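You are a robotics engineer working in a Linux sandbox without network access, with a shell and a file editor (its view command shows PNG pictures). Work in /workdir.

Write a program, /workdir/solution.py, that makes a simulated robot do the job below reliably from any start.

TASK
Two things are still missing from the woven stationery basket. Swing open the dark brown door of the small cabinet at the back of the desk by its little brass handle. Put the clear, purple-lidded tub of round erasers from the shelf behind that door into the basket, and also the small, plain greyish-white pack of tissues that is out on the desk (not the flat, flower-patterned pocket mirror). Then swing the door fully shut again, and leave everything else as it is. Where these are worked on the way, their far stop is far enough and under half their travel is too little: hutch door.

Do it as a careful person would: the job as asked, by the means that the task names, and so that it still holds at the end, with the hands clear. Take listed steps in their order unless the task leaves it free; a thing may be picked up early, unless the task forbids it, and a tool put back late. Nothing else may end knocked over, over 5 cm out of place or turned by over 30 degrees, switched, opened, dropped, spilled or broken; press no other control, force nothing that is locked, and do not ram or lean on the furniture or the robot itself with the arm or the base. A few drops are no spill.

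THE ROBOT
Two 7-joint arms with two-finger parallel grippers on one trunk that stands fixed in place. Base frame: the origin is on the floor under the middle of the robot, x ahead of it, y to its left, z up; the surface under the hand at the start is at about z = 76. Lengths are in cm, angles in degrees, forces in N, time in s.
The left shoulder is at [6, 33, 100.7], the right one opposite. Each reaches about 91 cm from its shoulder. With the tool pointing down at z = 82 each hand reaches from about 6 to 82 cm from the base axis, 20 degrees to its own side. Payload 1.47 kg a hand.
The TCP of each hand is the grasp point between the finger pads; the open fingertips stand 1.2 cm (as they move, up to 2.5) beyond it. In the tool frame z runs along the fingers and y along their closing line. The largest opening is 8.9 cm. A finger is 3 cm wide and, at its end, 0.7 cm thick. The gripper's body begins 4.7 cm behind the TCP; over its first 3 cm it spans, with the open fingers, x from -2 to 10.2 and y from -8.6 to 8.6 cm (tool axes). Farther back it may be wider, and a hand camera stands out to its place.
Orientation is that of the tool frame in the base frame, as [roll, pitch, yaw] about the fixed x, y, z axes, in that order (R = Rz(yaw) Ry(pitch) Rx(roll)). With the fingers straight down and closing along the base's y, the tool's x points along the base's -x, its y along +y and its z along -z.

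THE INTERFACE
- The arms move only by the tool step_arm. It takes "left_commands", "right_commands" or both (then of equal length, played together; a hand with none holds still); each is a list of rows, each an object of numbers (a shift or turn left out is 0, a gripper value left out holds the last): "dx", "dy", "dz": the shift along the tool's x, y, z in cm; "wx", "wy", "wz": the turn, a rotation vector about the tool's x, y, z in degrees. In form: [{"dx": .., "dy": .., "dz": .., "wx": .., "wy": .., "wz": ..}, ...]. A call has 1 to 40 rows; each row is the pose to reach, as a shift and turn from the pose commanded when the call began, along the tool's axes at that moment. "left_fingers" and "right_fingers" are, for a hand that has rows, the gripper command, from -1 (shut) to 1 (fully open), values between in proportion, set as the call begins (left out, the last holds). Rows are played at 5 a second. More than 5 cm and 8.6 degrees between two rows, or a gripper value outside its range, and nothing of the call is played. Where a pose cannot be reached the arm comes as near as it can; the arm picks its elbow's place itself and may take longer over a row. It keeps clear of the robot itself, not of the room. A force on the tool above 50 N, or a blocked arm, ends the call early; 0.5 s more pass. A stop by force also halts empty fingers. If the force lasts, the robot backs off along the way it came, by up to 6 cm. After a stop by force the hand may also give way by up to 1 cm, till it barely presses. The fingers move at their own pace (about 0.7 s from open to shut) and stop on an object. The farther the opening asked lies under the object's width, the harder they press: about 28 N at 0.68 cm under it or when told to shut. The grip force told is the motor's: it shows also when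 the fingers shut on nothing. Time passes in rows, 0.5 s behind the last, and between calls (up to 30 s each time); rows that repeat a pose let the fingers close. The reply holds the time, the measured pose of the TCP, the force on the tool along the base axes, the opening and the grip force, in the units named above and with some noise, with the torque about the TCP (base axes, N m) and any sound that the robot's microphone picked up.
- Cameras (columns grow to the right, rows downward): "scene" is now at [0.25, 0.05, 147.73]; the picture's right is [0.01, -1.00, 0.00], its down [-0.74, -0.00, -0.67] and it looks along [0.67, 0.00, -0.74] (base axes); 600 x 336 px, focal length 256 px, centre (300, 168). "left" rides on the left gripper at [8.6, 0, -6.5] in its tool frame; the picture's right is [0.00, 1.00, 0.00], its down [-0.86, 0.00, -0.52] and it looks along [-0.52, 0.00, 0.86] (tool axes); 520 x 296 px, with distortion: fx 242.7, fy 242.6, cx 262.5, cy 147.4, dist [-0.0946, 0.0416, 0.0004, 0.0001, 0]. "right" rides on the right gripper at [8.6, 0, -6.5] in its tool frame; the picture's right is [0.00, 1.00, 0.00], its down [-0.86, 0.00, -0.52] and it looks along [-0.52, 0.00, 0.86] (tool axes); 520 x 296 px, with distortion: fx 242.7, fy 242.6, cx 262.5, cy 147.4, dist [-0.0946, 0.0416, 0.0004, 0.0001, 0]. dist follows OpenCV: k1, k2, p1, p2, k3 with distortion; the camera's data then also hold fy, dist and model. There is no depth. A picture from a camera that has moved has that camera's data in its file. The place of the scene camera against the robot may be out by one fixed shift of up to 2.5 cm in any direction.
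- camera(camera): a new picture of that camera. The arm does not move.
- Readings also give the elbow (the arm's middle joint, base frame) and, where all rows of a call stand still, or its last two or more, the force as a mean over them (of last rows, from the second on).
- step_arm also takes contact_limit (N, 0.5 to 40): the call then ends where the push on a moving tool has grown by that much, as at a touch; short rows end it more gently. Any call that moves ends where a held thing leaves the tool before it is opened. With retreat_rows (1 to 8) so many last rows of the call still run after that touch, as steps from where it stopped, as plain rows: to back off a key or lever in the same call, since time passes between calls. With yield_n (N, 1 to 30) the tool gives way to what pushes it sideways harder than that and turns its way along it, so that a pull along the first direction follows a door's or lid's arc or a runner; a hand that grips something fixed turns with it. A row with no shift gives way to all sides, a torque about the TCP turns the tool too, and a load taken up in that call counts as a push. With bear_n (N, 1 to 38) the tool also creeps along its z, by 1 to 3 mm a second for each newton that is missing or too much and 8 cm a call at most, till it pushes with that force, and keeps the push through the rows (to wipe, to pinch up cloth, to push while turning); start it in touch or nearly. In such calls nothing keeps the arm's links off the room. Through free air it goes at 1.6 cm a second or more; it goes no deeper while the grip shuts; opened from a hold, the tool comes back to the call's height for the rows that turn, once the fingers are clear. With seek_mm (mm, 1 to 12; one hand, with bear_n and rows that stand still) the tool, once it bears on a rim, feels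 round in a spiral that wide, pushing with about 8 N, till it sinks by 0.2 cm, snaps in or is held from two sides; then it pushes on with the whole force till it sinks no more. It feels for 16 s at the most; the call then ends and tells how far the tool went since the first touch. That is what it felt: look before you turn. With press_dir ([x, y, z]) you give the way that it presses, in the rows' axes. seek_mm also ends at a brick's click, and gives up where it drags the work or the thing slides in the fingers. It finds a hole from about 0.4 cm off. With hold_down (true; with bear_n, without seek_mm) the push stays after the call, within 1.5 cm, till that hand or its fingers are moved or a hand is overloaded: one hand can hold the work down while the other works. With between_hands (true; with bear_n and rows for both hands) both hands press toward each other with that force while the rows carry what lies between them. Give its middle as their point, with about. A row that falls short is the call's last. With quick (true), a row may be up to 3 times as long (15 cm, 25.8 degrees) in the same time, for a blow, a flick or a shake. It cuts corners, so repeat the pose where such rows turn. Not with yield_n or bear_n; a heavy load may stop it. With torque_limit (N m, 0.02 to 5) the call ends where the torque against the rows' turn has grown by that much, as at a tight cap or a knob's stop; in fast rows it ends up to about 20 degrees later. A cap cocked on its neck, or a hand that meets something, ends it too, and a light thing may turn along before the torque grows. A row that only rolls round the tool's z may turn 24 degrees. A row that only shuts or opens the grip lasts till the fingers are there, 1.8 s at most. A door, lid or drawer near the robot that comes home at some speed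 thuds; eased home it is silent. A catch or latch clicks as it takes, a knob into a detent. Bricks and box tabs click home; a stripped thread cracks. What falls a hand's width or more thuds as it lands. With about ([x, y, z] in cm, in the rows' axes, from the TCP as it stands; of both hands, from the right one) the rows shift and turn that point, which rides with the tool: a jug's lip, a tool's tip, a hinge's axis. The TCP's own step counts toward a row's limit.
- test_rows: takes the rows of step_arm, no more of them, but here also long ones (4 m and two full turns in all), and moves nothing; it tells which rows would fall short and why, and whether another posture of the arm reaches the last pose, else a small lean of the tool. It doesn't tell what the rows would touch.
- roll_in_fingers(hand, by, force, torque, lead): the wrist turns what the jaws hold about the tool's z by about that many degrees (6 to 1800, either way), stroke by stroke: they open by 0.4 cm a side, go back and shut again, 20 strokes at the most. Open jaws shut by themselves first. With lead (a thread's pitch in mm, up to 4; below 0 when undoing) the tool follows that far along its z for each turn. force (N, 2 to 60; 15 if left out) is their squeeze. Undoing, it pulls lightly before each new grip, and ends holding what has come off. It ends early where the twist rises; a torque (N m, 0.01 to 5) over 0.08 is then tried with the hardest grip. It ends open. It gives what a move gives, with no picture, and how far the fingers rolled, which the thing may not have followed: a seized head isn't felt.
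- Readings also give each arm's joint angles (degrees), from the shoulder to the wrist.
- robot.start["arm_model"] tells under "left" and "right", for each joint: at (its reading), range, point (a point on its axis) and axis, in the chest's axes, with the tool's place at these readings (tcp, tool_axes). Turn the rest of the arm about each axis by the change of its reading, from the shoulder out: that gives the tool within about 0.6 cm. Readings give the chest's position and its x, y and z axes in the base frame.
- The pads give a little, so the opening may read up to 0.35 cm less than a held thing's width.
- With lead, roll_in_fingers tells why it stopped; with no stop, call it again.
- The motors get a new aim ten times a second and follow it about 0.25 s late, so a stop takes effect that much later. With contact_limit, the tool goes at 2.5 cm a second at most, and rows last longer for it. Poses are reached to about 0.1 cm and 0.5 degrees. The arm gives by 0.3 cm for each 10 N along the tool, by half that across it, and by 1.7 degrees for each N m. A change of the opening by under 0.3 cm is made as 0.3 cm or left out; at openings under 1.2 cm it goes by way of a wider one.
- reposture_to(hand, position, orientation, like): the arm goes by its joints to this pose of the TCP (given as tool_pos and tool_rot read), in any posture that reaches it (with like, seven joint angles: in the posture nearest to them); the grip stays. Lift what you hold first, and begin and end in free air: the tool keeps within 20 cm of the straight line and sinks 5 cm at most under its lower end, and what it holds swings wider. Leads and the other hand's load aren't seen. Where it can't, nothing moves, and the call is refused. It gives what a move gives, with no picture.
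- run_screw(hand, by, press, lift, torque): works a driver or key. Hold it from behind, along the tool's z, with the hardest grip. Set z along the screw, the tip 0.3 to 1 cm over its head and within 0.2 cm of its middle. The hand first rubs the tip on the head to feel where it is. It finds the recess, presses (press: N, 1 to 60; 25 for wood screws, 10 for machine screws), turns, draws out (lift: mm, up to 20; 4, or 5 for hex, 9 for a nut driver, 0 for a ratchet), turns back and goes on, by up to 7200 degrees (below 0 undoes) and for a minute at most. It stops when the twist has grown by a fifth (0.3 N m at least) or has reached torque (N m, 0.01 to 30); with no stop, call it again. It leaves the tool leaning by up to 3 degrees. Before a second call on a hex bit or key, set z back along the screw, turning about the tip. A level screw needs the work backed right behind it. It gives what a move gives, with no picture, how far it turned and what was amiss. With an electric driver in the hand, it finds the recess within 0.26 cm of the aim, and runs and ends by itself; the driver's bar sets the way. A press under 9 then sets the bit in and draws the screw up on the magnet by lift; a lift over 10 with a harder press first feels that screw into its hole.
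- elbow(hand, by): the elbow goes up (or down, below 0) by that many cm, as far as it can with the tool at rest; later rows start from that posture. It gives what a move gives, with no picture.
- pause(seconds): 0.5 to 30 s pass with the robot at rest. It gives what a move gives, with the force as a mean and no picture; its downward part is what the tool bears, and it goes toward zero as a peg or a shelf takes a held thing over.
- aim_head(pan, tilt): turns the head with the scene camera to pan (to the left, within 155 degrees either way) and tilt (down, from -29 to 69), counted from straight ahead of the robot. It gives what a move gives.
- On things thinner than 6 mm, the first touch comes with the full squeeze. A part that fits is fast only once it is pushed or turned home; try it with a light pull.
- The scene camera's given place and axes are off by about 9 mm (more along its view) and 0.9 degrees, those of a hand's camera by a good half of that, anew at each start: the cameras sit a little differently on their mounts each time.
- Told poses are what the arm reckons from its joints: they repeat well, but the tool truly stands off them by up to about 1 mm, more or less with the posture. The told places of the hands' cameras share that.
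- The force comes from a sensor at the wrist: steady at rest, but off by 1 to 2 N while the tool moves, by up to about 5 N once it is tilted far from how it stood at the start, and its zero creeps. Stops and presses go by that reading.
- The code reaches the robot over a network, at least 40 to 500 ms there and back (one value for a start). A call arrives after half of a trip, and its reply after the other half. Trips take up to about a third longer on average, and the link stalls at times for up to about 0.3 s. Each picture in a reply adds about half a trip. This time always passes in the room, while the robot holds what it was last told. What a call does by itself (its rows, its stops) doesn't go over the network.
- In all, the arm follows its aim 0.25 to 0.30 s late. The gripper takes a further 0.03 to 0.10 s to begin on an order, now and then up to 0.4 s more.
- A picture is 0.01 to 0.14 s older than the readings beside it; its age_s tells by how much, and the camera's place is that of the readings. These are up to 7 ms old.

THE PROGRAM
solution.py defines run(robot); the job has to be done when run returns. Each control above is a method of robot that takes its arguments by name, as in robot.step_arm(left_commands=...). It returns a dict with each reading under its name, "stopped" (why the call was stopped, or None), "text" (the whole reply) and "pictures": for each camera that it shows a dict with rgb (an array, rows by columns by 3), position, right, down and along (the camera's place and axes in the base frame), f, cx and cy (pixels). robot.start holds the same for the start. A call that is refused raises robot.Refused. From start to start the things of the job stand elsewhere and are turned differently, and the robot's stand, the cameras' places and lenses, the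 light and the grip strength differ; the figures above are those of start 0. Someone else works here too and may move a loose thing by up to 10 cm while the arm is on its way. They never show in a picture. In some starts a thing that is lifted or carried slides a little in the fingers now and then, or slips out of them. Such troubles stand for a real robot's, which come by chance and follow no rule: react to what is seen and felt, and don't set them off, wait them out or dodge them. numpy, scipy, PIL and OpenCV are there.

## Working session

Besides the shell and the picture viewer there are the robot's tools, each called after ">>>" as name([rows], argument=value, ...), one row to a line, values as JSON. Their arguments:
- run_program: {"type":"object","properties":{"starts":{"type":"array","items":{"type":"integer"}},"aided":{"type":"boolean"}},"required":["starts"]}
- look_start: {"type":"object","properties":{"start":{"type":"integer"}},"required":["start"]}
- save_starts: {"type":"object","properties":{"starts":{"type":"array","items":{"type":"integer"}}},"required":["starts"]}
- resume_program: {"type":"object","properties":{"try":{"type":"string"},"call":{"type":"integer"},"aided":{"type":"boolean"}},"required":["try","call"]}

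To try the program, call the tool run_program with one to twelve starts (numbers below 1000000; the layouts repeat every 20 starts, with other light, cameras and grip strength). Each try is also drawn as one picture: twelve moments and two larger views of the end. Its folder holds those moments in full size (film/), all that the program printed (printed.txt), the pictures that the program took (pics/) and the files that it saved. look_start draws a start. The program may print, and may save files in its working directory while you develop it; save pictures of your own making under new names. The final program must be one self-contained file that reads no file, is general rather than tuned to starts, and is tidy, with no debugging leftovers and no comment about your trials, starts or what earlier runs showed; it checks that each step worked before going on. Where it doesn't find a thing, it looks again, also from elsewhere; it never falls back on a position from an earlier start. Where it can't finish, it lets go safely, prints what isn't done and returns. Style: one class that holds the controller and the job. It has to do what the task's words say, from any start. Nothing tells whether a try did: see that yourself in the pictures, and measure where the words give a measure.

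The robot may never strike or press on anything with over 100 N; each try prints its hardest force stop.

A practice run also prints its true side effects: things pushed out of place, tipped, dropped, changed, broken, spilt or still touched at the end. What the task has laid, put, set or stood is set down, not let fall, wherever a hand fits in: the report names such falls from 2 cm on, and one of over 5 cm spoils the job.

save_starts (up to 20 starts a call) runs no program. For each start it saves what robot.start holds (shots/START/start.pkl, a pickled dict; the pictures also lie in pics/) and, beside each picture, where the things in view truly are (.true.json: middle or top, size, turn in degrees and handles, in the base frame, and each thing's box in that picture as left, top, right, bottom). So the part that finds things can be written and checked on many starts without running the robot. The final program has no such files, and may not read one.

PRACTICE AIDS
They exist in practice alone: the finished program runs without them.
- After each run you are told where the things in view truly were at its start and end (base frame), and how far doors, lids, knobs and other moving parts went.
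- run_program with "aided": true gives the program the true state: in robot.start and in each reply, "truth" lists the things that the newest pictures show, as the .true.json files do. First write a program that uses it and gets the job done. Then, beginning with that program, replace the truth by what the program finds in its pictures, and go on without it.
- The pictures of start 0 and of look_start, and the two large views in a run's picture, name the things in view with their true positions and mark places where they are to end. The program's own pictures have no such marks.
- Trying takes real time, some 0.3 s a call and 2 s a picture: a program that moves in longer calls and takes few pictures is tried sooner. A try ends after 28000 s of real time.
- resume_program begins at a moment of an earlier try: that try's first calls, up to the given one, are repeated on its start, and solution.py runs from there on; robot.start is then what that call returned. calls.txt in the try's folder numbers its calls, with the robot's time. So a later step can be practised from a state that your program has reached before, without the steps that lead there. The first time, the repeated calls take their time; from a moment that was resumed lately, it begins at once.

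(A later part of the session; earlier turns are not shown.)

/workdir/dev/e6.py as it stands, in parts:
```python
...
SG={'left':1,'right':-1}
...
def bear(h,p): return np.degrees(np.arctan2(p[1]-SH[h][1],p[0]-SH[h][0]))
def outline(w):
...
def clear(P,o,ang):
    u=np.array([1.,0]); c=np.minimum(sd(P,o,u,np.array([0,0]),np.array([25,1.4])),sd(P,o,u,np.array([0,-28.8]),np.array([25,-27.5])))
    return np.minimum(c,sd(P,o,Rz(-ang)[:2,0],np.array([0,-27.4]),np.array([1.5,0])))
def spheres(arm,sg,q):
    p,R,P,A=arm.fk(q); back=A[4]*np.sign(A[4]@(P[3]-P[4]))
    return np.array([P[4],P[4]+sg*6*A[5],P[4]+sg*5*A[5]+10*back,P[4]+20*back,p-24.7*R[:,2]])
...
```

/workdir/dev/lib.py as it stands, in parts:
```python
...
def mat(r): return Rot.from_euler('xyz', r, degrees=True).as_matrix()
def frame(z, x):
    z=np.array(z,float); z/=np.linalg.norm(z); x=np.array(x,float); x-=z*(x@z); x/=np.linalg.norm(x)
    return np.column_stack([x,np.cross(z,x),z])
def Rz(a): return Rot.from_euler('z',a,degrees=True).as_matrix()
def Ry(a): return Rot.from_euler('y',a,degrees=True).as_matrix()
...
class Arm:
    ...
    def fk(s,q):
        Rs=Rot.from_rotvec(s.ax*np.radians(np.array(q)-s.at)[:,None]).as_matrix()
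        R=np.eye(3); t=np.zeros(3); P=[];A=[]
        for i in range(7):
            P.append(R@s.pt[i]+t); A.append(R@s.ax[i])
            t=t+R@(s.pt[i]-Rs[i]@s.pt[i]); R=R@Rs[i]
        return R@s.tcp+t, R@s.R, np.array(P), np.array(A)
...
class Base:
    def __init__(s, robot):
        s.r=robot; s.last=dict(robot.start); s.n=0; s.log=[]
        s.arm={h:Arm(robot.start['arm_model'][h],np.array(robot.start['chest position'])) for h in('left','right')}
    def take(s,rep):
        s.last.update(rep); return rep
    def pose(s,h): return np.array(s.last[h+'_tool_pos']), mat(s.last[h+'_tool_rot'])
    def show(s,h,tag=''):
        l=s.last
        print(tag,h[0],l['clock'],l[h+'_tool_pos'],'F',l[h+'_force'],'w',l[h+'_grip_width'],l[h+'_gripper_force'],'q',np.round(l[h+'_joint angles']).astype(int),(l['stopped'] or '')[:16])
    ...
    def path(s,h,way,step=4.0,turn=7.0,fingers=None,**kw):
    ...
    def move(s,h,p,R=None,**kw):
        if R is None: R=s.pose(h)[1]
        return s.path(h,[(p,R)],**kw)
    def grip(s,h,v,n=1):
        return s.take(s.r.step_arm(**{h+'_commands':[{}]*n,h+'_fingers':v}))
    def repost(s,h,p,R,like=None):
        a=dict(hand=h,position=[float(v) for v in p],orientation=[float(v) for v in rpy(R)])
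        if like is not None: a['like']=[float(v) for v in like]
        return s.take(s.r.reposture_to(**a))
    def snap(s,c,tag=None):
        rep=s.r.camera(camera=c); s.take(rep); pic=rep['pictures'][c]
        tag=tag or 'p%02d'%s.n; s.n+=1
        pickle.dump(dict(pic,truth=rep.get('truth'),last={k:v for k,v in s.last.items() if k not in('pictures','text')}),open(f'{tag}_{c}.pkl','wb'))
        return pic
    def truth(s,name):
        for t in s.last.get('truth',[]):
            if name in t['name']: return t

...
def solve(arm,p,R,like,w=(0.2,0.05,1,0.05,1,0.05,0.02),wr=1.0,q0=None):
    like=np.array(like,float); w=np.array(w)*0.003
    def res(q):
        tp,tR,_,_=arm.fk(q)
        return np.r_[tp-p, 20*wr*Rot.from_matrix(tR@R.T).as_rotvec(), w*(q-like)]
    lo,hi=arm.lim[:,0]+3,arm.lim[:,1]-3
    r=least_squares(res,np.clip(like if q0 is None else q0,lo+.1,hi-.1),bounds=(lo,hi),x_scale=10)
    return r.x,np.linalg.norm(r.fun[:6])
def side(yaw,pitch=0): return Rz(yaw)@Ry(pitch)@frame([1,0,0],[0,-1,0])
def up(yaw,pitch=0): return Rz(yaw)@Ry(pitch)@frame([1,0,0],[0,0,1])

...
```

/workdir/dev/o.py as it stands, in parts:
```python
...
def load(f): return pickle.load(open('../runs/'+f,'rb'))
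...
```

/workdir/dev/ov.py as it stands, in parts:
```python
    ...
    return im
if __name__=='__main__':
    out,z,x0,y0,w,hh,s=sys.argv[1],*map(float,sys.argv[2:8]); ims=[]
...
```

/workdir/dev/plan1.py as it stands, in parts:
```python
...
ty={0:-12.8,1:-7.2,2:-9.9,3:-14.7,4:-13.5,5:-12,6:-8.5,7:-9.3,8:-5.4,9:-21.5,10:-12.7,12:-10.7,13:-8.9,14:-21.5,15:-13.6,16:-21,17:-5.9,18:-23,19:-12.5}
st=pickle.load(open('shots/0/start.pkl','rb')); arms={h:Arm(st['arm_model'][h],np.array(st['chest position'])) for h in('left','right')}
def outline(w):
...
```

```bash
cd /workdir && cat > dev/e7.py <<'E'

def run(robot):
    b=Base(robot); np.set_printoptions(suppress=True,precision=0,linewidth=150)
    b.move('left',[28,46,120],mat([180,0,180]))
    h='right'; a=b.arm[h]
    def hop(q):
        p,R,_,_=a.fk(q); t=b.last['clock']; q0=b.q(h)
        try: rep=b.repost(h,p,R,q)
        except robot.Refused as e: print('REFUSED',q,p,e); return
        d=np.abs(b.q(h)-q).max()
        print('ok ' if d<4 else 'OFF',round(d,1),np.array(q),b.q(h) if d>=4 else '',round(b.last['clock']-t,1),p,b.pose(h)[0],rep['stopped'])
        return rep
    q0=np.array([56.,-37,-19,110,-65,97,-134]); q1=np.array([46.,-40,-15,124,-89,82,-133])
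    hop(q0)
    for j,d in((6,30),(5,-15),(4,20),(0,-25),(1,15),(3,-10),(2,15)):
        q=q1.copy(); q[j]+=d; hop(q); hop(q0)
    D=frame([0,0,-1],[0,1,0]); L=[0,0,0,100,0,100,-90]
    def to(p,R,like):
        q,e=solve(a,np.array(p,float),R,like); print('err',round(e,2)); hop(q)
    to([40,-50,100],D,L)
    to([40,-50,79],D,L)
    to([40,-50,76.5],D,L)
    to([40,-50,100],D,L)
    to([70,-10,106],up(10,10),[0,20,0,100,0,-30,0])
    to([88,-10,101],up(10,10),[0,50,0,70,0,-30,0])
    print(' '*3000)
E
cat dev/lib.py dev/e7.py > solution.py
```

```text
(no output)
```

>>> run_program(starts=[9], aided=true)

```text
start 9: the program ran to its end; ended at 66 s after 22 calls; force stops 0; side effects: hutch door is still touched; picture: runs/014_start9/film.png
truly, at the start (base frame, cm): hutch door middle [89.6, -8.9, 104.5], turned to 0.0 degrees (shut 0.0, open 100.0); woven basket middle [68.3, -40.5, 80.9], turned -90.0 degrees; mini tissue pack middle [41.5, -20.3, 79.7], turned -159.0 degrees
truly, at the end (base frame, cm): hutch door middle [89.6, -8.9, 104.5], turned to -0.0 degrees (shut 0.0, open 100.0); woven basket middle [68.3, -40.5, 80.9], turned -90.0 degrees; mini tissue pack middle [41.5, -20.3, 79.7], turned -159.0 degrees; yellow satin scrunchie middle [89.4, -15.0, 87.4], turned -10.0 degrees; pink satin scrunchie middle [87.3, -14.9, 85.0], turned -30.0 degrees; blue satin scrunchie middle [88.0, -14.9, 82.6], turned -50.0 degrees; wrapping cloth middle [100.0, -7.2, 118.4], its own corners [[90.0, 3.2, 118.4], [89.4, -16.5, 118.4], [109.3, -17.2, 118.6], [109.9, 2.5, 118.4]], 100% lying open; ribbed pot middle [88.2, -13.7, 80.6], turned -90.0 degrees; yellow ribbon spool middle [93.8, -0.2, 81.5], turned -90.0 degrees;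 black zip pouch middle [90.6, -31.9, 91.2], turned -90.0 degrees; pink ribbon spool middle [94.3, -0.8, 79.3], turned -90.0 degrees; green legal pad middle [81.7, -30.9, 86.2], turned -85.0 degrees; purple legal pad middle [79.3, -31.6, 86.3], turned -68.0 degrees; green ribbon spool middle [94.0, -0.5, 77.1], turned -90.0 degrees; mesh zip wallet middle [101.5, -32.0, 91.8], turned -90.0 degrees; pack of blue cards middle [104.5, -3.5, 80.5], turned -86.0 degrees
truly, parts that move: hutch door turns from 0 (shut) to 100 (open) degrees: 0 at the start, 0 to 0 on the way, -0 at the end; lemon print bag clip lever turns from 0 (shut) to 20 (open) degrees: -0 at the start, -0 to -0 on the way, -0 at the end; grey floral bag clip lever turns from 0 (shut) to 20 (open) degrees: -0 at the start, -0 to -0 on the way, -0 at the end; correction tape supply reel turns from 0 (shut) to 360 (open) degrees: -0 at the start, -0 to -0 on the way, -0 at the end; blue pocket notebook cover turns from 0 (shut) to 175 (open) degrees: -0 at the start, -0 to -0 on the way, -0 at the end; rainbow pocket notebook cover turns from 0 (shut) to 175 (open) degrees: -0 at the start, -0 to -0 on the way, -0 at the end
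```

```bash
cd /workdir && cut -c1-300 runs/014_start9/printed.txt | grep -v '^\s*$'
```

```text
ok  3.2 [  56.  -37.  -19.  110.  -65.   97. -134.]  2.0 [ 44. -39. 130.] [ 44. -39. 130.] None
OFF 126.9 [  46.  -40.  -15.  124.  -89.   82. -103.] [  91.   53. -137.   93. -158.  -45.    9.] 5.9 [ 47. -40. 134.] [ 47. -40. 134.] None
ok  3.4 [  56.  -37.  -19.  110.  -65.   97. -134.]  6.3 [ 44. -39. 130.] [ 44. -39. 130.] None
OFF 119.2 [  46.  -40.  -15.  124.  -89.   67. -133.] [ 108.   45. -134.   93. -168.  -37.  -14.] 5.3 [ 50. -34. 135.] [ 50. -34. 135.] None
ok  3.4 [  56.  -37.  -19.  110.  -65.   97. -134.]  6.6 [ 44. -39. 130.] [ 44. -39. 130.] None
ok  2.6 [  46.  -40.  -15.  124.  -69.   82. -133.]  1.4 [ 46. -37. 126.] [ 46. -37. 126.] None
ok  3.2 [  56.  -37.  -19.  110.  -65.   97. -134.]  1.5 [ 44. -39. 130.] [ 44. -39. 130.] None
OFF 130.2 [  21.  -40.  -15.  124.  -89.   82. -133.] [-109.  -49.   47.   92. -170.  -43.  -11.] 4.3 [ 40. -57. 134.] [ 40. -57. 134.] None
ok  3.4 [  56.  -37.  -19.  110.  -65.   97. -134.]  5.3 [ 44. -39. 130.] [ 44. -39. 130.] None
ok  2.6 [  46.  -25.  -15.  124.  -89.   82. -133.]  1.7 [ 53. -35. 126.] [ 53. -35. 126.] None
ok  3.3 [  56.  -37.  -19.  110.  -65.   97. -134.]  1.7 [ 44. -39. 130.] [ 44. -39. 130.] None
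ok  0.4 [  46.  -40.  -15.  114.  -89.   82. -133.]  1.6 [ 46. -43. 141.] [ 46. -43. 141.] None
ok  3.3 [  56.  -37.  -19.  110.  -65.   97. -134.]  1.7 [ 44. -39. 130.] [ 44. -39. 130.] None
ok  2.8 [  46.  -40.    0.  124.  -89.   82. -133.]  1.7 [ 43. -28. 139.] [ 43. -28. 139.] None
ok  3.4 [  56.  -37.  -19.  110.  -65.   97. -134.]  1.7 [ 44. -39. 130.] [ 44. -39. 130.] None
err 0.0
ok  1.0 [ -25.  -18.   -1.  130.   -0.   68. -116.]  2.7 [ 40. -50. 100.] [ 40. -50. 100.] None
err 0.0
ok  2.5 [ -26.    3.   -1.  147.    0.   30. -117.]  2.0 [ 40. -50.  79.] [ 40. -50.  79.] None
err 0.0
ok  2.7 [ -26.    8.   -1.  148.    0.   25. -117.]  1.3 [ 40. -50.  77.] [ 40. -50.  77.] None
err 0.0
ok  3.4 [ -25.  -18.   -1.  130.   -0.   68. -116.]  2.0 [ 40. -50. 100.] [ 40. -50. 100.] None
err 0.0
OFF 28.5 [ 32.  24.  -4. 119.  25. -44. -13.] [  9.  26.  24. 117.  30. -48. -28.] 3.5 [ 70. -10. 106.] [ 70. -10. 106.] None
err 0.0
OFF 27.6 [ 25.  58. -11.  68.  17. -26.  -5.] [ 18.  58.   8.  66.  31. -30. -32.] 2.2 [ 88. -10. 101.] [ 87. -11. 101.] None
```

```bash
cd /workdir && cat > dev/plan2.py <<'E'
import sys; sys.path.insert(0,'dev')
from lib import *
np.set_printoptions(suppress=True,precision=0,linewidth=170)
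src=open('dev/e6.py').read(); exec(src[:src.index('def run')])
dy={**{k:5 for k in(5,14,15,18)},**{k:0 for k in(0,3,4,6,7,8,10,11,13,17)},19:-5,1:-10,2:-10,12:-10,9:-30,16:-30}
ty={0:-12.8,1:-7.2,2:-9.9,3:-14.7,4:-13.5,5:-12,6:-8.5,7:-9.3,8:-5.4,9:-21.5,10:-12.7,12:-10.7,13:-8.9,14:-21.5,15:-13.6,16:-21,17:-5.9,18:-23,19:-12.5}
st=pickle.load(open('shots/0/start.pkl','rb')); arms={h:Arm(st['arm_model'][h],np.array(st['chest position'])) for h in('left','right')}
def track(a,q,way):
    q=np.array(q,float); out=[]; p0,R0,_,_=a.fk(q); err=0
    for p1,R1 in way:
        rv=Rot.from_matrix(R0.T@R1).as_rotvec(); n=int(max(np.linalg.norm(p1-p0)/1.5,np.degrees(np.linalg.norm(rv))/3))+1
        for k in range(1,n+1):
            p=p0+(p1-p0)*k/n; R=R0@Rot.from_rotvec(rv*k/n).as_matrix()
            for _ in range(3):
                tp,tR,P,A=a.fk(q); e=np.r_[p-tp,20*Rot.from_matrix(R@tR.T).as_rotvec()]
                J=np.vstack([np.cross(A,tp-P).T,20*A.T])
                q=np.clip(q+np.degrees(J.T@np.linalg.solve(J@J.T+.3*np.eye(6),e)),a.lim[:,0],a.lim[:,1])
            out.append(np.r_[q,np.linalg.norm(e),np.linalg.svd(J)[1][-1]])
        p0,R0=p1,R1
    return np.array(out)
if __name__=='__main__':
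  for n in (8,17,1,2,12,6,18,14,9,16,19,3,5):
    o=np.array([88.9,34.8+dy[n]]); T=np.array([94,o[1]+ty[n],97.8]); h='left' if dy[n]>-20 else 'right'; sg=SG[h]; a=arms[h]
    ang=98 if h=='left' else 86; edge=o+Rz(-ang)[:2,:2]@[1.5,-27.4]
    print('start',n,'tub',T[1],ty[n],'bear',round(bear(h,T)))
    for pitch in (20,25,30):
        for yaw in range(-40,41,5):
            R=up(yaw,pitch); hd=Rz(yaw)[:,0]; p=T-1.2*hd
            c=min(clear(p-k*hd+outline(5.7)@R.T,o,ang).min() for k in (0,2,4,8))
            if c<0.1: continue
            mid=p-18*hd+[0,0,8]; S=np.array([58,min(mid[1],edge[1]-15),118])
            q,e=solve(a,S,up(bear(h,S),45),[-sg*bear(h,S),0,0,110,0,40,0])
            r=track(a,q,[(S,R),(mid,R),(p-9*hd+[0,0,1.2],R),(p,R)])
            ca=min(clear(spheres(a,sg,q[:7]),o,ang).min()-4.6 for q in r[::2])
            if r[:,7].max()<.15 and ca>0: print(f'  p{pitch} y{yaw:3d} c {c:.1f} ca {ca:.1f} J6min {r[:,5].min():.0f} sv {r[:-5,8].min():.1f}',r[-1,:7])
E
python3 dev/plan2.py
```

```text
start 8 tub 29.4 -5.4 bear -2
  p20 y 35 c 1.5 ca 6.2 J6min 26 sv 3.8 [  -1.   76.   49.   31. -118.   57.   85.]
  p25 y 30 c 0.5 ca 3.6 J6min 26 sv 5.3 [  -5.   72.   47.   37. -109.   52.   81.]
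  p30 y 30 c 0.3 ca 3.2 J6min 29 sv 6.6 [  0.  74.  40.  27. -94.  51.  70.]
start 17 tub 28.9 -5.9 bear -3
  p20 y 25 c 0.4 ca 5.2 J6min 9 sv 4.8 [-157.  -66.  141.   51.  -39.   17.   81.]
  p20 y 35 c 1.9 ca 6.8 J6min 26 sv 4.2 [   1.   77.   48.   29. -117.   57.   84.]
  p25 y 25 c 0.2 ca 1.4 J6min 24 sv 4.7 [ -10.   70.   51.   44. -113.   48.   80.]
  p25 y 30 c 1.0 ca 4.1 J6min 27 sv 5.5 [  -4.   72.   46.   36. -108.   52.   80.]
  p30 y 30 c 0.8 ca 3.7 J6min 29 sv 6.6 [  2.  75.  40.  24. -93.  51.  69.]
start 1 tub 17.599999999999998 -7.2 bear -10
  p20 y 20 c 0.9 ca 1.1 J6min 24 sv 5.6 [   6.   73.   37.   33. -107.   45.   84.]
  p25 y 20 c 0.8 ca 1.0 J6min 26 sv 5.9 [ 10.  78.  34.  21. -93.  45.  71.]
start 2 tub 14.899999999999997 -9.9 bear -12
  p20 y 15 c 2.9 ca 2.0 J6min 23 sv 5.3 [   6.   73.   36.   33. -106.   40.   82.]
  p25 y 15 c 2.8 ca 1.2 J6min 25 sv 5.7 [ 11.  78.  33.  22. -90.  41.  68.]
start 12 tub 14.099999999999998 -10.7 bear -12
  p20 y 15 c 3.7 ca 2.8 J6min 23 sv 5.3 [   9.   75.   35.   29. -103.   40.   80.]
start 6 tub 26.299999999999997 -8.5 bear -4
  p20 y 10 c 0.8 ca 0.4 J6min -18 sv 4.8 [-158.  -64.  142.   58.  -30.   -3.   66.]
  p20 y 15 c 1.5 ca 2.4 J6min -10 sv 4.5 [-157.  -65.  139.   56.  -34.    4.   74.]
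  p20 y 20 c 2.2 ca 4.8 J6min 2 sv 4.2 [-157.  -65.  142.   52.  -41.   12.   81.]
  p20 y 30 c 3.7 ca 6.6 J6min 25 sv 4.9 [  -2.   73.   47.   37. -117.   54.   87.]
  p25 y 10 c 0.7 ca 0.0 J6min -10 sv 3.8 [-166.  -60.  158.   55.  -37.    5.   59.]
  p25 y 15 c 1.4 ca 2.4 J6min -1 sv 3.7 [-163.  -61.  155.   53.  -39.   11.   66.]
  p25 y 20 c 2.1 ca 2.1 J6min 23 sv 4.9 [ -11.   69.   51.   46. -113.   45.   79.]
  p25 y 25 c 2.8 ca 4.5 J6min 25 sv 6.0 [  -5.   70.   45.   41. -108.   48.   80.]
  p25 y 30 c 3.5 ca 6.3 J6min 27 sv 6.3 [   2.   74.   41.   29. -103.   52.   78.]
  p30 y 20 c 1.9 ca 1.8 J6min 26 sv 6.2 [ -6.  68.  41.  41. -94.  42.  71.]
  p30 y 25 c 2.6 ca 3.9 J6min 28 sv 6.5 [ -1.  71.  38.  33. -92.  47.  71.]
start 18 tub 16.799999999999997 -23 bear -10
  p20 y-30 c 0.5 ca 1.1 J6min -8 sv 5.1 [ 173.  -69. -139.   49.   22.    6.  -64.]
  p20 y-25 c 0.4 ca 4.6 J6min -16 sv 4.5 [ 175.  -68. -143.   51.   19.    0.  -55.]
  p30 y-30 c 0.4 ca 1.3 J6min 16 sv 4.0 [ 22.  74. -52.  34. 100.  41. -61.]
  p30 y-25 c 0.3 ca 4.7 J6min 9 sv 2.9 [ 25.  73. -53.  38.  98.  36. -57.]
  p30 y-20 c 0.2 ca 8.1 J6min 3 sv 2.0 [ 27.  73. -52.  40.  93.  31. -51.]
start 14 tub 18.299999999999997 -21.5 bear -9
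  p20 y-25 c 1.9 ca 3.3 J6min -15 sv 4.7 [ 173.  -67. -141.   53.   20.    0.  -58.]
  p20 y-10 c 0.7 ca 9.9 J6min -27 sv 1.6 [ 10.  64.   4.  55.  15.  -9. -18.]
  p20 y -5 c 0.1 ca 6.3 J6min -26 sv 3.3 [-166.  -64.  164.   53.  -28.   -7.   42.]
  p25 y-10 c 0.6 ca 11.0 J6min -19 sv 0.6 [ 13.  63.  -4.  53.  25.  -0. -21.]
  p30 y-25 c 1.8 ca 3.4 J6min 10 sv 3.2 [ 25.  72. -54.  40. 100.  37. -60.]
  p30 y-20 c 1.6 ca 6.7 J6min 4 sv 2.1 [ 27.  72. -53.  42.  96.  32. -54.]
  p30 y-15 c 1.0 ca 10.0 J6min -1 sv 1.3 [ 27.  70. -45.  43.  82.  24. -46.]
  p30 y-10 c 0.5 ca 6.3 J6min -10 sv 0.6 [ 7. 62.  4. 51. -8.  7.  4.]
start 9 tub -16.700000000000003 -21.5 bear 10
  p20 y-20 c 1.8 ca 1.4 J6min 23 sv 5.5 [   6.   76.   46.   30. -114.   47.   81.]
  p20 y-15 c 1.4 ca 4.6 J6min 20 sv 5.2 [  -0.   73.   48.   39. -117.   43.   83.]
  p20 y-10 c 0.7 ca 7.6 J6min 17 sv 4.7 [  -5.   73.   53.   44. -122.   39.   81.]
  p20 y -5 c 0.1 ca 10.6 J6min -16 sv 3.4 [-159.  -66.  151.   48.  -43.    4.   72.]
  p25 y-15 c 1.2 ca 4.6 J6min 24 sv 5.7 [   4.   73.   41.   33. -101.   41.   74.]
  p25 y-10 c 0.6 ca 7.6 J6min 21 sv 5.3 [  -0.   71.   42.   39. -102.   36.   73.]
  p25 y -5 c 0.1 ca 10.6 J6min 13 sv 3.6 [  -6.   72.   51.   42. -108.   33.   69.]
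  p30 y-10 c 0.5 ca 7.7 J6min 25 sv 5.8 [  4.  72.  34.  33. -83.  36.  61.]
start 16 tub -16.200000000000003 -21 bear 11
  p20 y-20 c 2.3 ca 0.9 J6min 23 sv 5.5 [   8.   78.   46.   27. -114.   47.   80.]
  p20 y-15 c 1.8 ca 4.1 J6min 20 sv 5.2 [   1.   73.   48.   38. -117.   43.   83.]
  p20 y-10 c 1.2 ca 7.1 J6min 17 sv 4.7 [  -4.   73.   53.   43. -122.   39.   81.]
  p20 y -5 c 0.5 ca 10.1 J6min -15 sv 3.1 [-159.  -66.  153.   47.  -45.    6.   73.]
  p25 y-15 c 1.6 ca 4.1 J6min 24 sv 5.7 [   5.   74.   41.   31. -100.   42.   73.]
  p25 y-10 c 0.9 ca 7.2 J6min 21 sv 5.3 [   0.   71.   42.   38. -102.   37.   72.]
  p25 y -5 c 0.2 ca 10.1 J6min 14 sv 3.8 [  -4.   72.   49.   41. -106.   33.   69.]
  p30 y-10 c 0.7 ca 7.2 J6min 25 sv 5.8 [  5.  72.  35.  31. -83.  37.  61.]
start 19 tub 17.299999999999997 -12.5 bear -10
  p20 y  5 c 4.1 ca 1.9 J6min -16 sv 3.6 [-158.  -66.  150.   49.  -41.    3.   71.]
  p20 y 10 c 4.8 ca 1.5 J6min 16 sv 4.5 [  -6.   73.   55.   45. -123.   39.   81.]
  p20 y 15 c 5.4 ca 4.0 J6min 21 sv 5.2 [   0.   71.   43.   40. -113.   41.   84.]
  p20 y 20 c 4.9 ca 6.3 J6min 24 sv 5.6 [   6.   74.   36.   32. -106.   45.   83.]
  p25 y 10 c 4.7 ca 1.7 J6min 21 sv 5.2 [  -2.   70.   43.   40. -103.   36.   73.]
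  p25 y 15 c 5.3 ca 4.1 J6min 24 sv 5.7 [  4.  71.  37.  35. -98.  40.  75.]
  p30 y-15 c 0.8 ca 1.4 J6min -3 sv 1.0 [ 23.  67. -29.  43.  64.  18. -41.]
  p30 y 10 c 4.6 ca 1.5 J6min 25 sv 5.7 [  3.  71.  35.  34. -84.  36.  62.]
  p30 y 15 c 5.2 ca 3.8 J6min 27 sv 6.1 [  8.  76.  32.  23. -81.  41.  61.]
start 3 tub 20.099999999999998 -14.7 bear -8
  p20 y-20 c 1.6 ca 0.3 J6min -20 sv 3.6 [ 173.  -66. -145.   56.   10.   -5.  -43.]
  p20 y-10 c 4.3 ca 0.6 J6min -27 sv 1.6 [  5.  63.   5.  57.  -4. -10.  -1.]
  p20 y  0 c 5.3 ca 1.6 J6min -24 sv 4.1 [-162.  -64.  153.   55.  -28.   -6.   52.]
  p20 y  5 c 4.8 ca 4.3 J6min -19 sv 4.4 [-158.  -65.  146.   53.  -33.   -1.   65.]
  p20 y 10 c 4.2 ca 7.2 J6min -10 sv 3.5 [-157.  -65.  147.   51.  -43.    6.   76.]
  p20 y 15 c 3.5 ca 6.2 J6min 19 sv 4.5 [  -7.   71.   53.   46. -123.   43.   84.]
  p20 y 20 c 2.8 ca 8.9 J6min 23 sv 5.5 [  -1.   71.   43.   41. -114.   45.   86.]
  p20 y 25 c 1.9 ca 11.2 J6min 25 sv 5.8 [   6.   75.   38.   30. -107.   49.   84.]
  p25 y  0 c 5.3 ca 1.6 J6min -16 sv 3.2 [-168.  -62.  168.   53.  -34.    2.   46.]
  p25 y  5 c 4.8 ca 3.6 J6min -10 sv 3.3 [-165.  -62.  164.   51.  -40.    7.   58.]
  p25 y 10 c 4.2 ca 3.3 J6min 17 sv 4.2 [  -8.   70.   52.   45. -111.   37.   73.]
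  p25 y 15 c 3.5 ca 6.2 J6min 23 sv 5.6 [  -3.   69.   43.   41. -104.   40.   77.]
  p25 y 20 c 2.8 ca 8.5 J6min 26 sv 5.9 [  3.  71.  37.  35. -99.  44.  77.]
  p30 y-20 c 1.7 ca 0.3 J6min 3 sv 2.0 [ 27.  71. -54.  44.  98.  33. -57.]
  p30 y-15 c 3.0 ca 3.5 J6min -1 sv 1.3 [ 27.  70. -47.  45.  87.  26. -50.]
  p30 y-10 c 4.3 ca 4.8 J6min -10 sv 0.6 [ 15.  62. -10.  51.  31.   8. -23.]
  p30 y  5 c 4.8 ca 1.7 J6min 14 sv 3.5 [ -6.  68.  42.  43. -89.  31.  59.]
  p30 y 10 c 4.2 ca 3.9 J6min 23 sv 4.9 [ -3.  68.  39.  40. -89.  35.  64.]
  p30 y 15 c 3.5 ca 5.8 J6min 26 sv 6.1 [  1.  70.  35.  35. -87.  40.  66.]
  p30 y 20 c 2.8 ca 8.1 J6min 28 sv 6.3 [  8.  76.  33.  22. -83.  45.  64.]
start 5 tub 27.799999999999997 -12 bear -3
  p20 y-15 c 0.2 ca 0.9 J6min -21 sv 3.8 [ 166.  -64. -144.   61.   10.   -7.  -44.]
  p20 y-10 c 1.6 ca 2.5 J6min -25 sv 2.4 [ 172.  -62. -156.   61.    9.  -10.  -30.]
  p20 y -5 c 2.5 ca 0.1 J6min -28 sv 1.7 [  0.  60.   4.  62.  -7. -12.   3.]
  p20 y  5 c 3.6 ca 1.2 J6min -25 sv 4.2 [-164.  -62.  150.   60.  -23.   -9.   49.]
  p20 y 10 c 4.3 ca 3.8 J6min -19 sv 4.8 [-159.  -64.  142.   59.  -26.   -4.   61.]
  p20 y 15 c 4.9 ca 6.4 J6min -12 sv 4.8 [-157.  -65.  138.   57.  -31.    2.   72.]
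  p20 y 20 c 5.3 ca 9.0 J6min -1 sv 4.5 [-157.  -65.  140.   54.  -38.   10.   79.]
  p20 y 25 c 4.4 ca 11.3 J6min 11 sv 4.8 [-157.  -66.  142.   49.  -40.   18.   82.]
  p20 y 30 c 3.4 ca 10.0 J6min 24 sv 3.3 [  -5.   73.   51.   41. -121.   54.   87.]
  p20 y 35 c 2.3 ca 10.4 J6min 26 sv 5.0 [   5.   79.   47.   22. -115.   56.   82.]
  p25 y-15 c 0.3 ca 0.8 J6min -14 sv 3.3 [ 171.  -60. -155.   59.   19.    1.  -43.]
  p25 y  5 c 3.6 ca 1.1 J6min -17 sv 3.4 [-170.  -59.  164.   58.  -29.   -1.   45.]
  p25 y 10 c 4.2 ca 3.1 J6min -12 sv 4.1 [-166.  -60.  157.   57.  -33.    3.   56.]
  p25 y 15 c 4.8 ca 5.2 J6min -4 sv 3.9 [-164.  -61.  154.   54.  -36.    9.   64.]
  p25 y 25 c 4.4 ca 7.5 J6min 25 sv 5.3 [  -8.   70.   48.   43. -111.   48.   81.]
  p25 y 30 c 3.4 ca 10.2 J6min 27 sv 5.9 [  -2.   73.   44.   34. -106.   52.   80.]
  p30 y-10 c 1.6 ca 3.9 J6min -2 sv 1.2 [ 26.  69. -52.  50.  94.  28. -54.]
  p30 y -5 c 2.5 ca 5.4 J6min -10 sv 0.6 [ 13.  60. -14.  55.  43.   8. -32.]
  p30 y 10 c 4.1 ca 1.4 J6min 10 sv 3.1 [-16.  68.  50.  49. -98.  33.  63.]
  p30 y 15 c 4.7 ca 3.3 J6min 19 sv 4.4 [-12.  67.  46.  46. -97.  37.  68.]
  p30 y 20 c 5.3 ca 5.7 J6min 26 sv 5.8 [ -8.  68.  43.  43. -96.  42.  71.]
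  p30 y 25 c 4.4 ca 7.4 J6min 28 sv 6.5 [ -3.  70.  40.  36. -94.  47.  72.]
```

```bash
cd /workdir && cat > dev/e7.py <<'E'

def W(w): return w/4.45-1
def run(robot):
    b=Base(robot); r='right'
    def tx(rep): print('   >>',rep['stopped'],[l for l in rep['text'].split('\n') if 'heard' in l])
    b.show(r,'start'); p,R=b.pose(r)
    for w in (5.6,5.2,4.9,4.6,4.3):
        tx(b.grip(r,W(w),3)); b.show(r,'grip %.1f'%w)
    b.snap(r,'g'); print(b.truth('tissue'))
    tx(b.move(r,p+[0,0,10],R,step=2)); b.show(r,'up'); b.snap(r,'h'); print(b.truth('tissue'))
    tx(b.move(r,p+[0,0,2],R,step=2))
    tx(b.move(r,p+[0,0,-1],R,step=.15,contact_limit=4)); b.show(r,'down')
    b.grip(r,1); b.move(r,p+[0,0,10],R); b.snap(r,'i'); print(b.truth('tissue'))
    print(' '*3000)
E
cat dev/lib.py dev/e7.py > solution.py
```

```text
(no output)
```

>>> resume_program(try="runs/011_start3", call=84, aided=true)

```text
start 3: the program ran to its end; ended at 188 s after 13 calls; force stops 0; side effects: none; picture: runs/015_start3/film.png
truly, at the start (base frame, cm): hutch door middle [89.6, 21.1, 104.5], turned to 0.0 degrees (shut 0.0, open 100.0); woven basket middle [68.3, -10.5, 80.9], turned -90.0 degrees; mini tissue pack middle [30.9, 11.7, 79.7], turned -103.0 degrees
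truly, at the end (base frame, cm): hutch door middle [75.3, 36.2, 104.5], turned to 98.6 degrees (shut 0.0, open 100.0); woven basket middle [68.3, -10.5, 80.9], turned -90.0 degrees; mini tissue pack middle [31.0, 11.8, 79.7], turned -103.0 degrees; floral pocket mirror middle [54.1, 5.5, 76.5], turned -130.0 degrees; grey floral bag clip lever middle [57.0, -3.2, 78.1], turned to -0.0 degrees (shut 0.0, open 20.0); order pad middle [58.5, 24.0, 76.4], turned -86.0 degrees; lemon print bag clip lever middle [57.7, -6.8, 78.1], turned to -0.0 degrees (shut 0.0, open 20.0); lemon print bag clip middle [58.0, -6.7, 77.5], turned -69.0 degrees; pink flower magnet middle [63.8, -0.2, 78.3], turned -90.0 degrees; yellow flower magnet middle [63.6, -2.6, 78.3], turned -90.0 degrees; cream note card middle [54.0, 39.0, 76.1], turned -90.0 degrees; mint sticky note pad middle [65.4, -1.7, 77.4], turned -85.0 degrees; flower charm middle [66.8, -2.3, 78.5], turned -90.0 degrees; floral click pen middle [61.6, -10.6, 77.4], turned 85.0 degrees; long marker cap middle [57.1, -16.8, 77.5], turned 83.0 degrees; correction tape supply reel middle [64.1, -8.4, 77.5], turned to 0.0 degrees (shut 0.0, open 360.0)
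truly, parts that move: hutch door turns from 0 (shut) to 100 (open) degrees: 0 at the start, 0 to 98.7 on the way, 98.6 at the end; blue pocket notebook cover turns from 0 (shut) to 175 (open) degrees: -0 at the start, -0 to -0 on the way, -0 at the end; rainbow pocket notebook cover turns from 0 (shut) to 175 (open) degrees: -0 at the start, -0 to -0 on the way, -0 at the end; ink pad lid turns from 0 (shut) to 178 (open) degrees: -0 at the start, -0 to -0 on the way, -0 at the end; grey floral bag clip lever turns from 0 (shut) to 20 (open) degrees: -0 at the start, -0 to -0 on the way, -0 at the end; lemon print bag clip lever turns from 0 (shut) to 20 (open) degrees: -0 at the start, -0 to -0 on the way, -0 at the end; correction tape supply reel turns from 0 (shut) to 360 (open) degrees: -0 at the start, -0 to -0 on the way, 0 at the end; tomato gift tag turns from -40 (shut) to 40 (open) degrees: -0 at the start, -0 to -0 on the way, -0 at the end
```

```bash
cd /workdir && cut -c1-400 $(ls -d runs/015*)/printed.txt | grep -v '^\s*$'
```

```text
start r 168.5 [30.94, 11.79, 82.09] F [0.4, 0.1, 0.0] w 8.88 0.0 q [ 25  24  38 117 -21  46  88] 
   >> None []
grip 5.6 r 170.3 [30.97, 11.8, 82.11] F [0.3, 0.0, 0.0] w 5.6 0.0 q [ 25  24  38 117 -21  46  88] 
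   >> None []
grip 5.2 r 171.6 [30.97, 11.8, 82.11] F [0.4, 0.1, 0.0] w 5.2 0.2 q [ 25  24  38 117 -21  46  88] 
   >> stopped in row 3 (right hand): the held thing left the tool; the commanded pose is now the measured one []
grip 4.9 r 173.1 [30.94, 11.72, 82.12] F [0.4, 0.1, -0.1] w 4.99 1.4 q [ 25  24  38 117 -21  46  88] stopped in row 3
   >> None []
grip 4.6 r 175.2 [30.95, 11.74, 82.1] F [0.3, 0.2, 0.3] w 4.72 5.8 q [ 25  24  38 117 -21  46  88] 
   >> None []
grip 4.3 r 177.3 [30.95, 11.74, 82.12] F [0.3, 0.1, -0.1] w 4.56 9.5 q [ 25  24  38 117 -21  46  88] 
{'name': 'mini tissue pack', 'centre': [30.9, 11.7, 79.8], 'size': [5.2, 2.2, 7.5], 'yaw': -103.0, 'tilt': 0, 'foot_top_z': [76.0, 83.5]}
   >> None []
up r 179.3 [30.9, 11.78, 92.09] F [0.3, 0.3, -0.4] w 4.56 9.6 q [ 22  14  42 111 -11  59  82] 
{'name': 'mini tissue pack', 'centre': [30.9, 11.8, 89.7], 'size': [5.2, 2.2, 7.5], 'yaw': -103.0, 'tilt': 0, 'foot_top_z': [86.0, 93.5]}
   >> None []
   >> stopped in row 16 (right hand): the force on the tool changed by as much as was asked; the commanded pose now lies on the row's line, as far along as the tool got []
down r 185.3 [31.03, 11.83, 82.12] F [0.0, 0.1, 0.4] w 4.56 9.6 q [ 26  24  37 117 -20  45  88] stopped in row 1
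{'name': 'mini tissue pack', 'centre': [31.0, 11.8, 79.7], 'size': [5.2, 2.2, 7.5], 'yaw': -103.0, 'tilt': 0, 'foot_top_z': [76.0, 83.5]}
```

```bash
cd /workdir && cat > dev/e8.py <<'E'

SH={'left':np.array([6,33,100.7]),'right':np.array([6,-33,100.7])}
SG={'left':1,'right':-1}
def bear(h,p): return np.degrees(np.arctan2(p[1]-SH[h][1],p[0]-SH[h][0]))
def tf(y,p,r=0): return up(y,p)@Rz(r)
def lookpose(G,az,el,d,roll):
    C=tf(az,el,roll); R=C@Ry(31.1); return G-d*C[:,2]-R@[8.6,0,-6.5],R
def run(robot):
    b=Base(robot)
    T=lambda n:[t for t in robot.start['truth'] if n in t['name']][0]
    t=T('hutch'); B=np.array(T('basket')['centre']); H=np.array(t['handles'][0])
    def go(h,p,R,j7,j5=0,j6=80,**k):
        b.sgoto(h,p,R,[-SG[h]*bear(h,p),0,0,110,j5,j6,j7],**k)
    def park(h):
        p=[28,46*SG[h],116]; go(h,p,tf(bear(h,p),90,90*SG[h]),-90); b.take(robot.elbow(hand=h,by=20))
    park('right'); park('left')
    b.take(robot.aim_head(pan=0,tilt=40)); b.snap('scene','head0')
    h='left' if H[1]+8>0 else 'right'
    for r in ['right','left'][:1+(h=='left')]:
        G=B*[1,1,0]+[-2,0,80]; sg=SG[r]
        if r=='left': G[1]+=8
        for k,(az,el,d,roll) in enumerate(((-15,62,46,60),(10,55,36,95),(-25,50,42,115),(0,68,33,140),(10,48,48,160))):
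            p,R=lookpose(G,bear(r,G)+sg*az,el,d,sg*roll)
            go(r,p,R,-roll); b.show(r,k); b.snap(r,'cal%d'%k)
        if r!=h: park(r)
    park(h)
    sg=SG[h]; R=side(bear(h,H)-10)
    go(h,H-26*R[:,2],R,90*sg,160*sg,40); b.snap(h,'han0')
    b.move(h,H-14*R[:,2]+[0,0,6],R,fingers=0.0); b.snap(h,'han1')
    b.move(h,H-8*R[:,2],R); b.snap(h,'han2')
    print(' '*3000)
E
cat dev/lib.py dev/e8.py > solution.py
```

```text
(no output)
```

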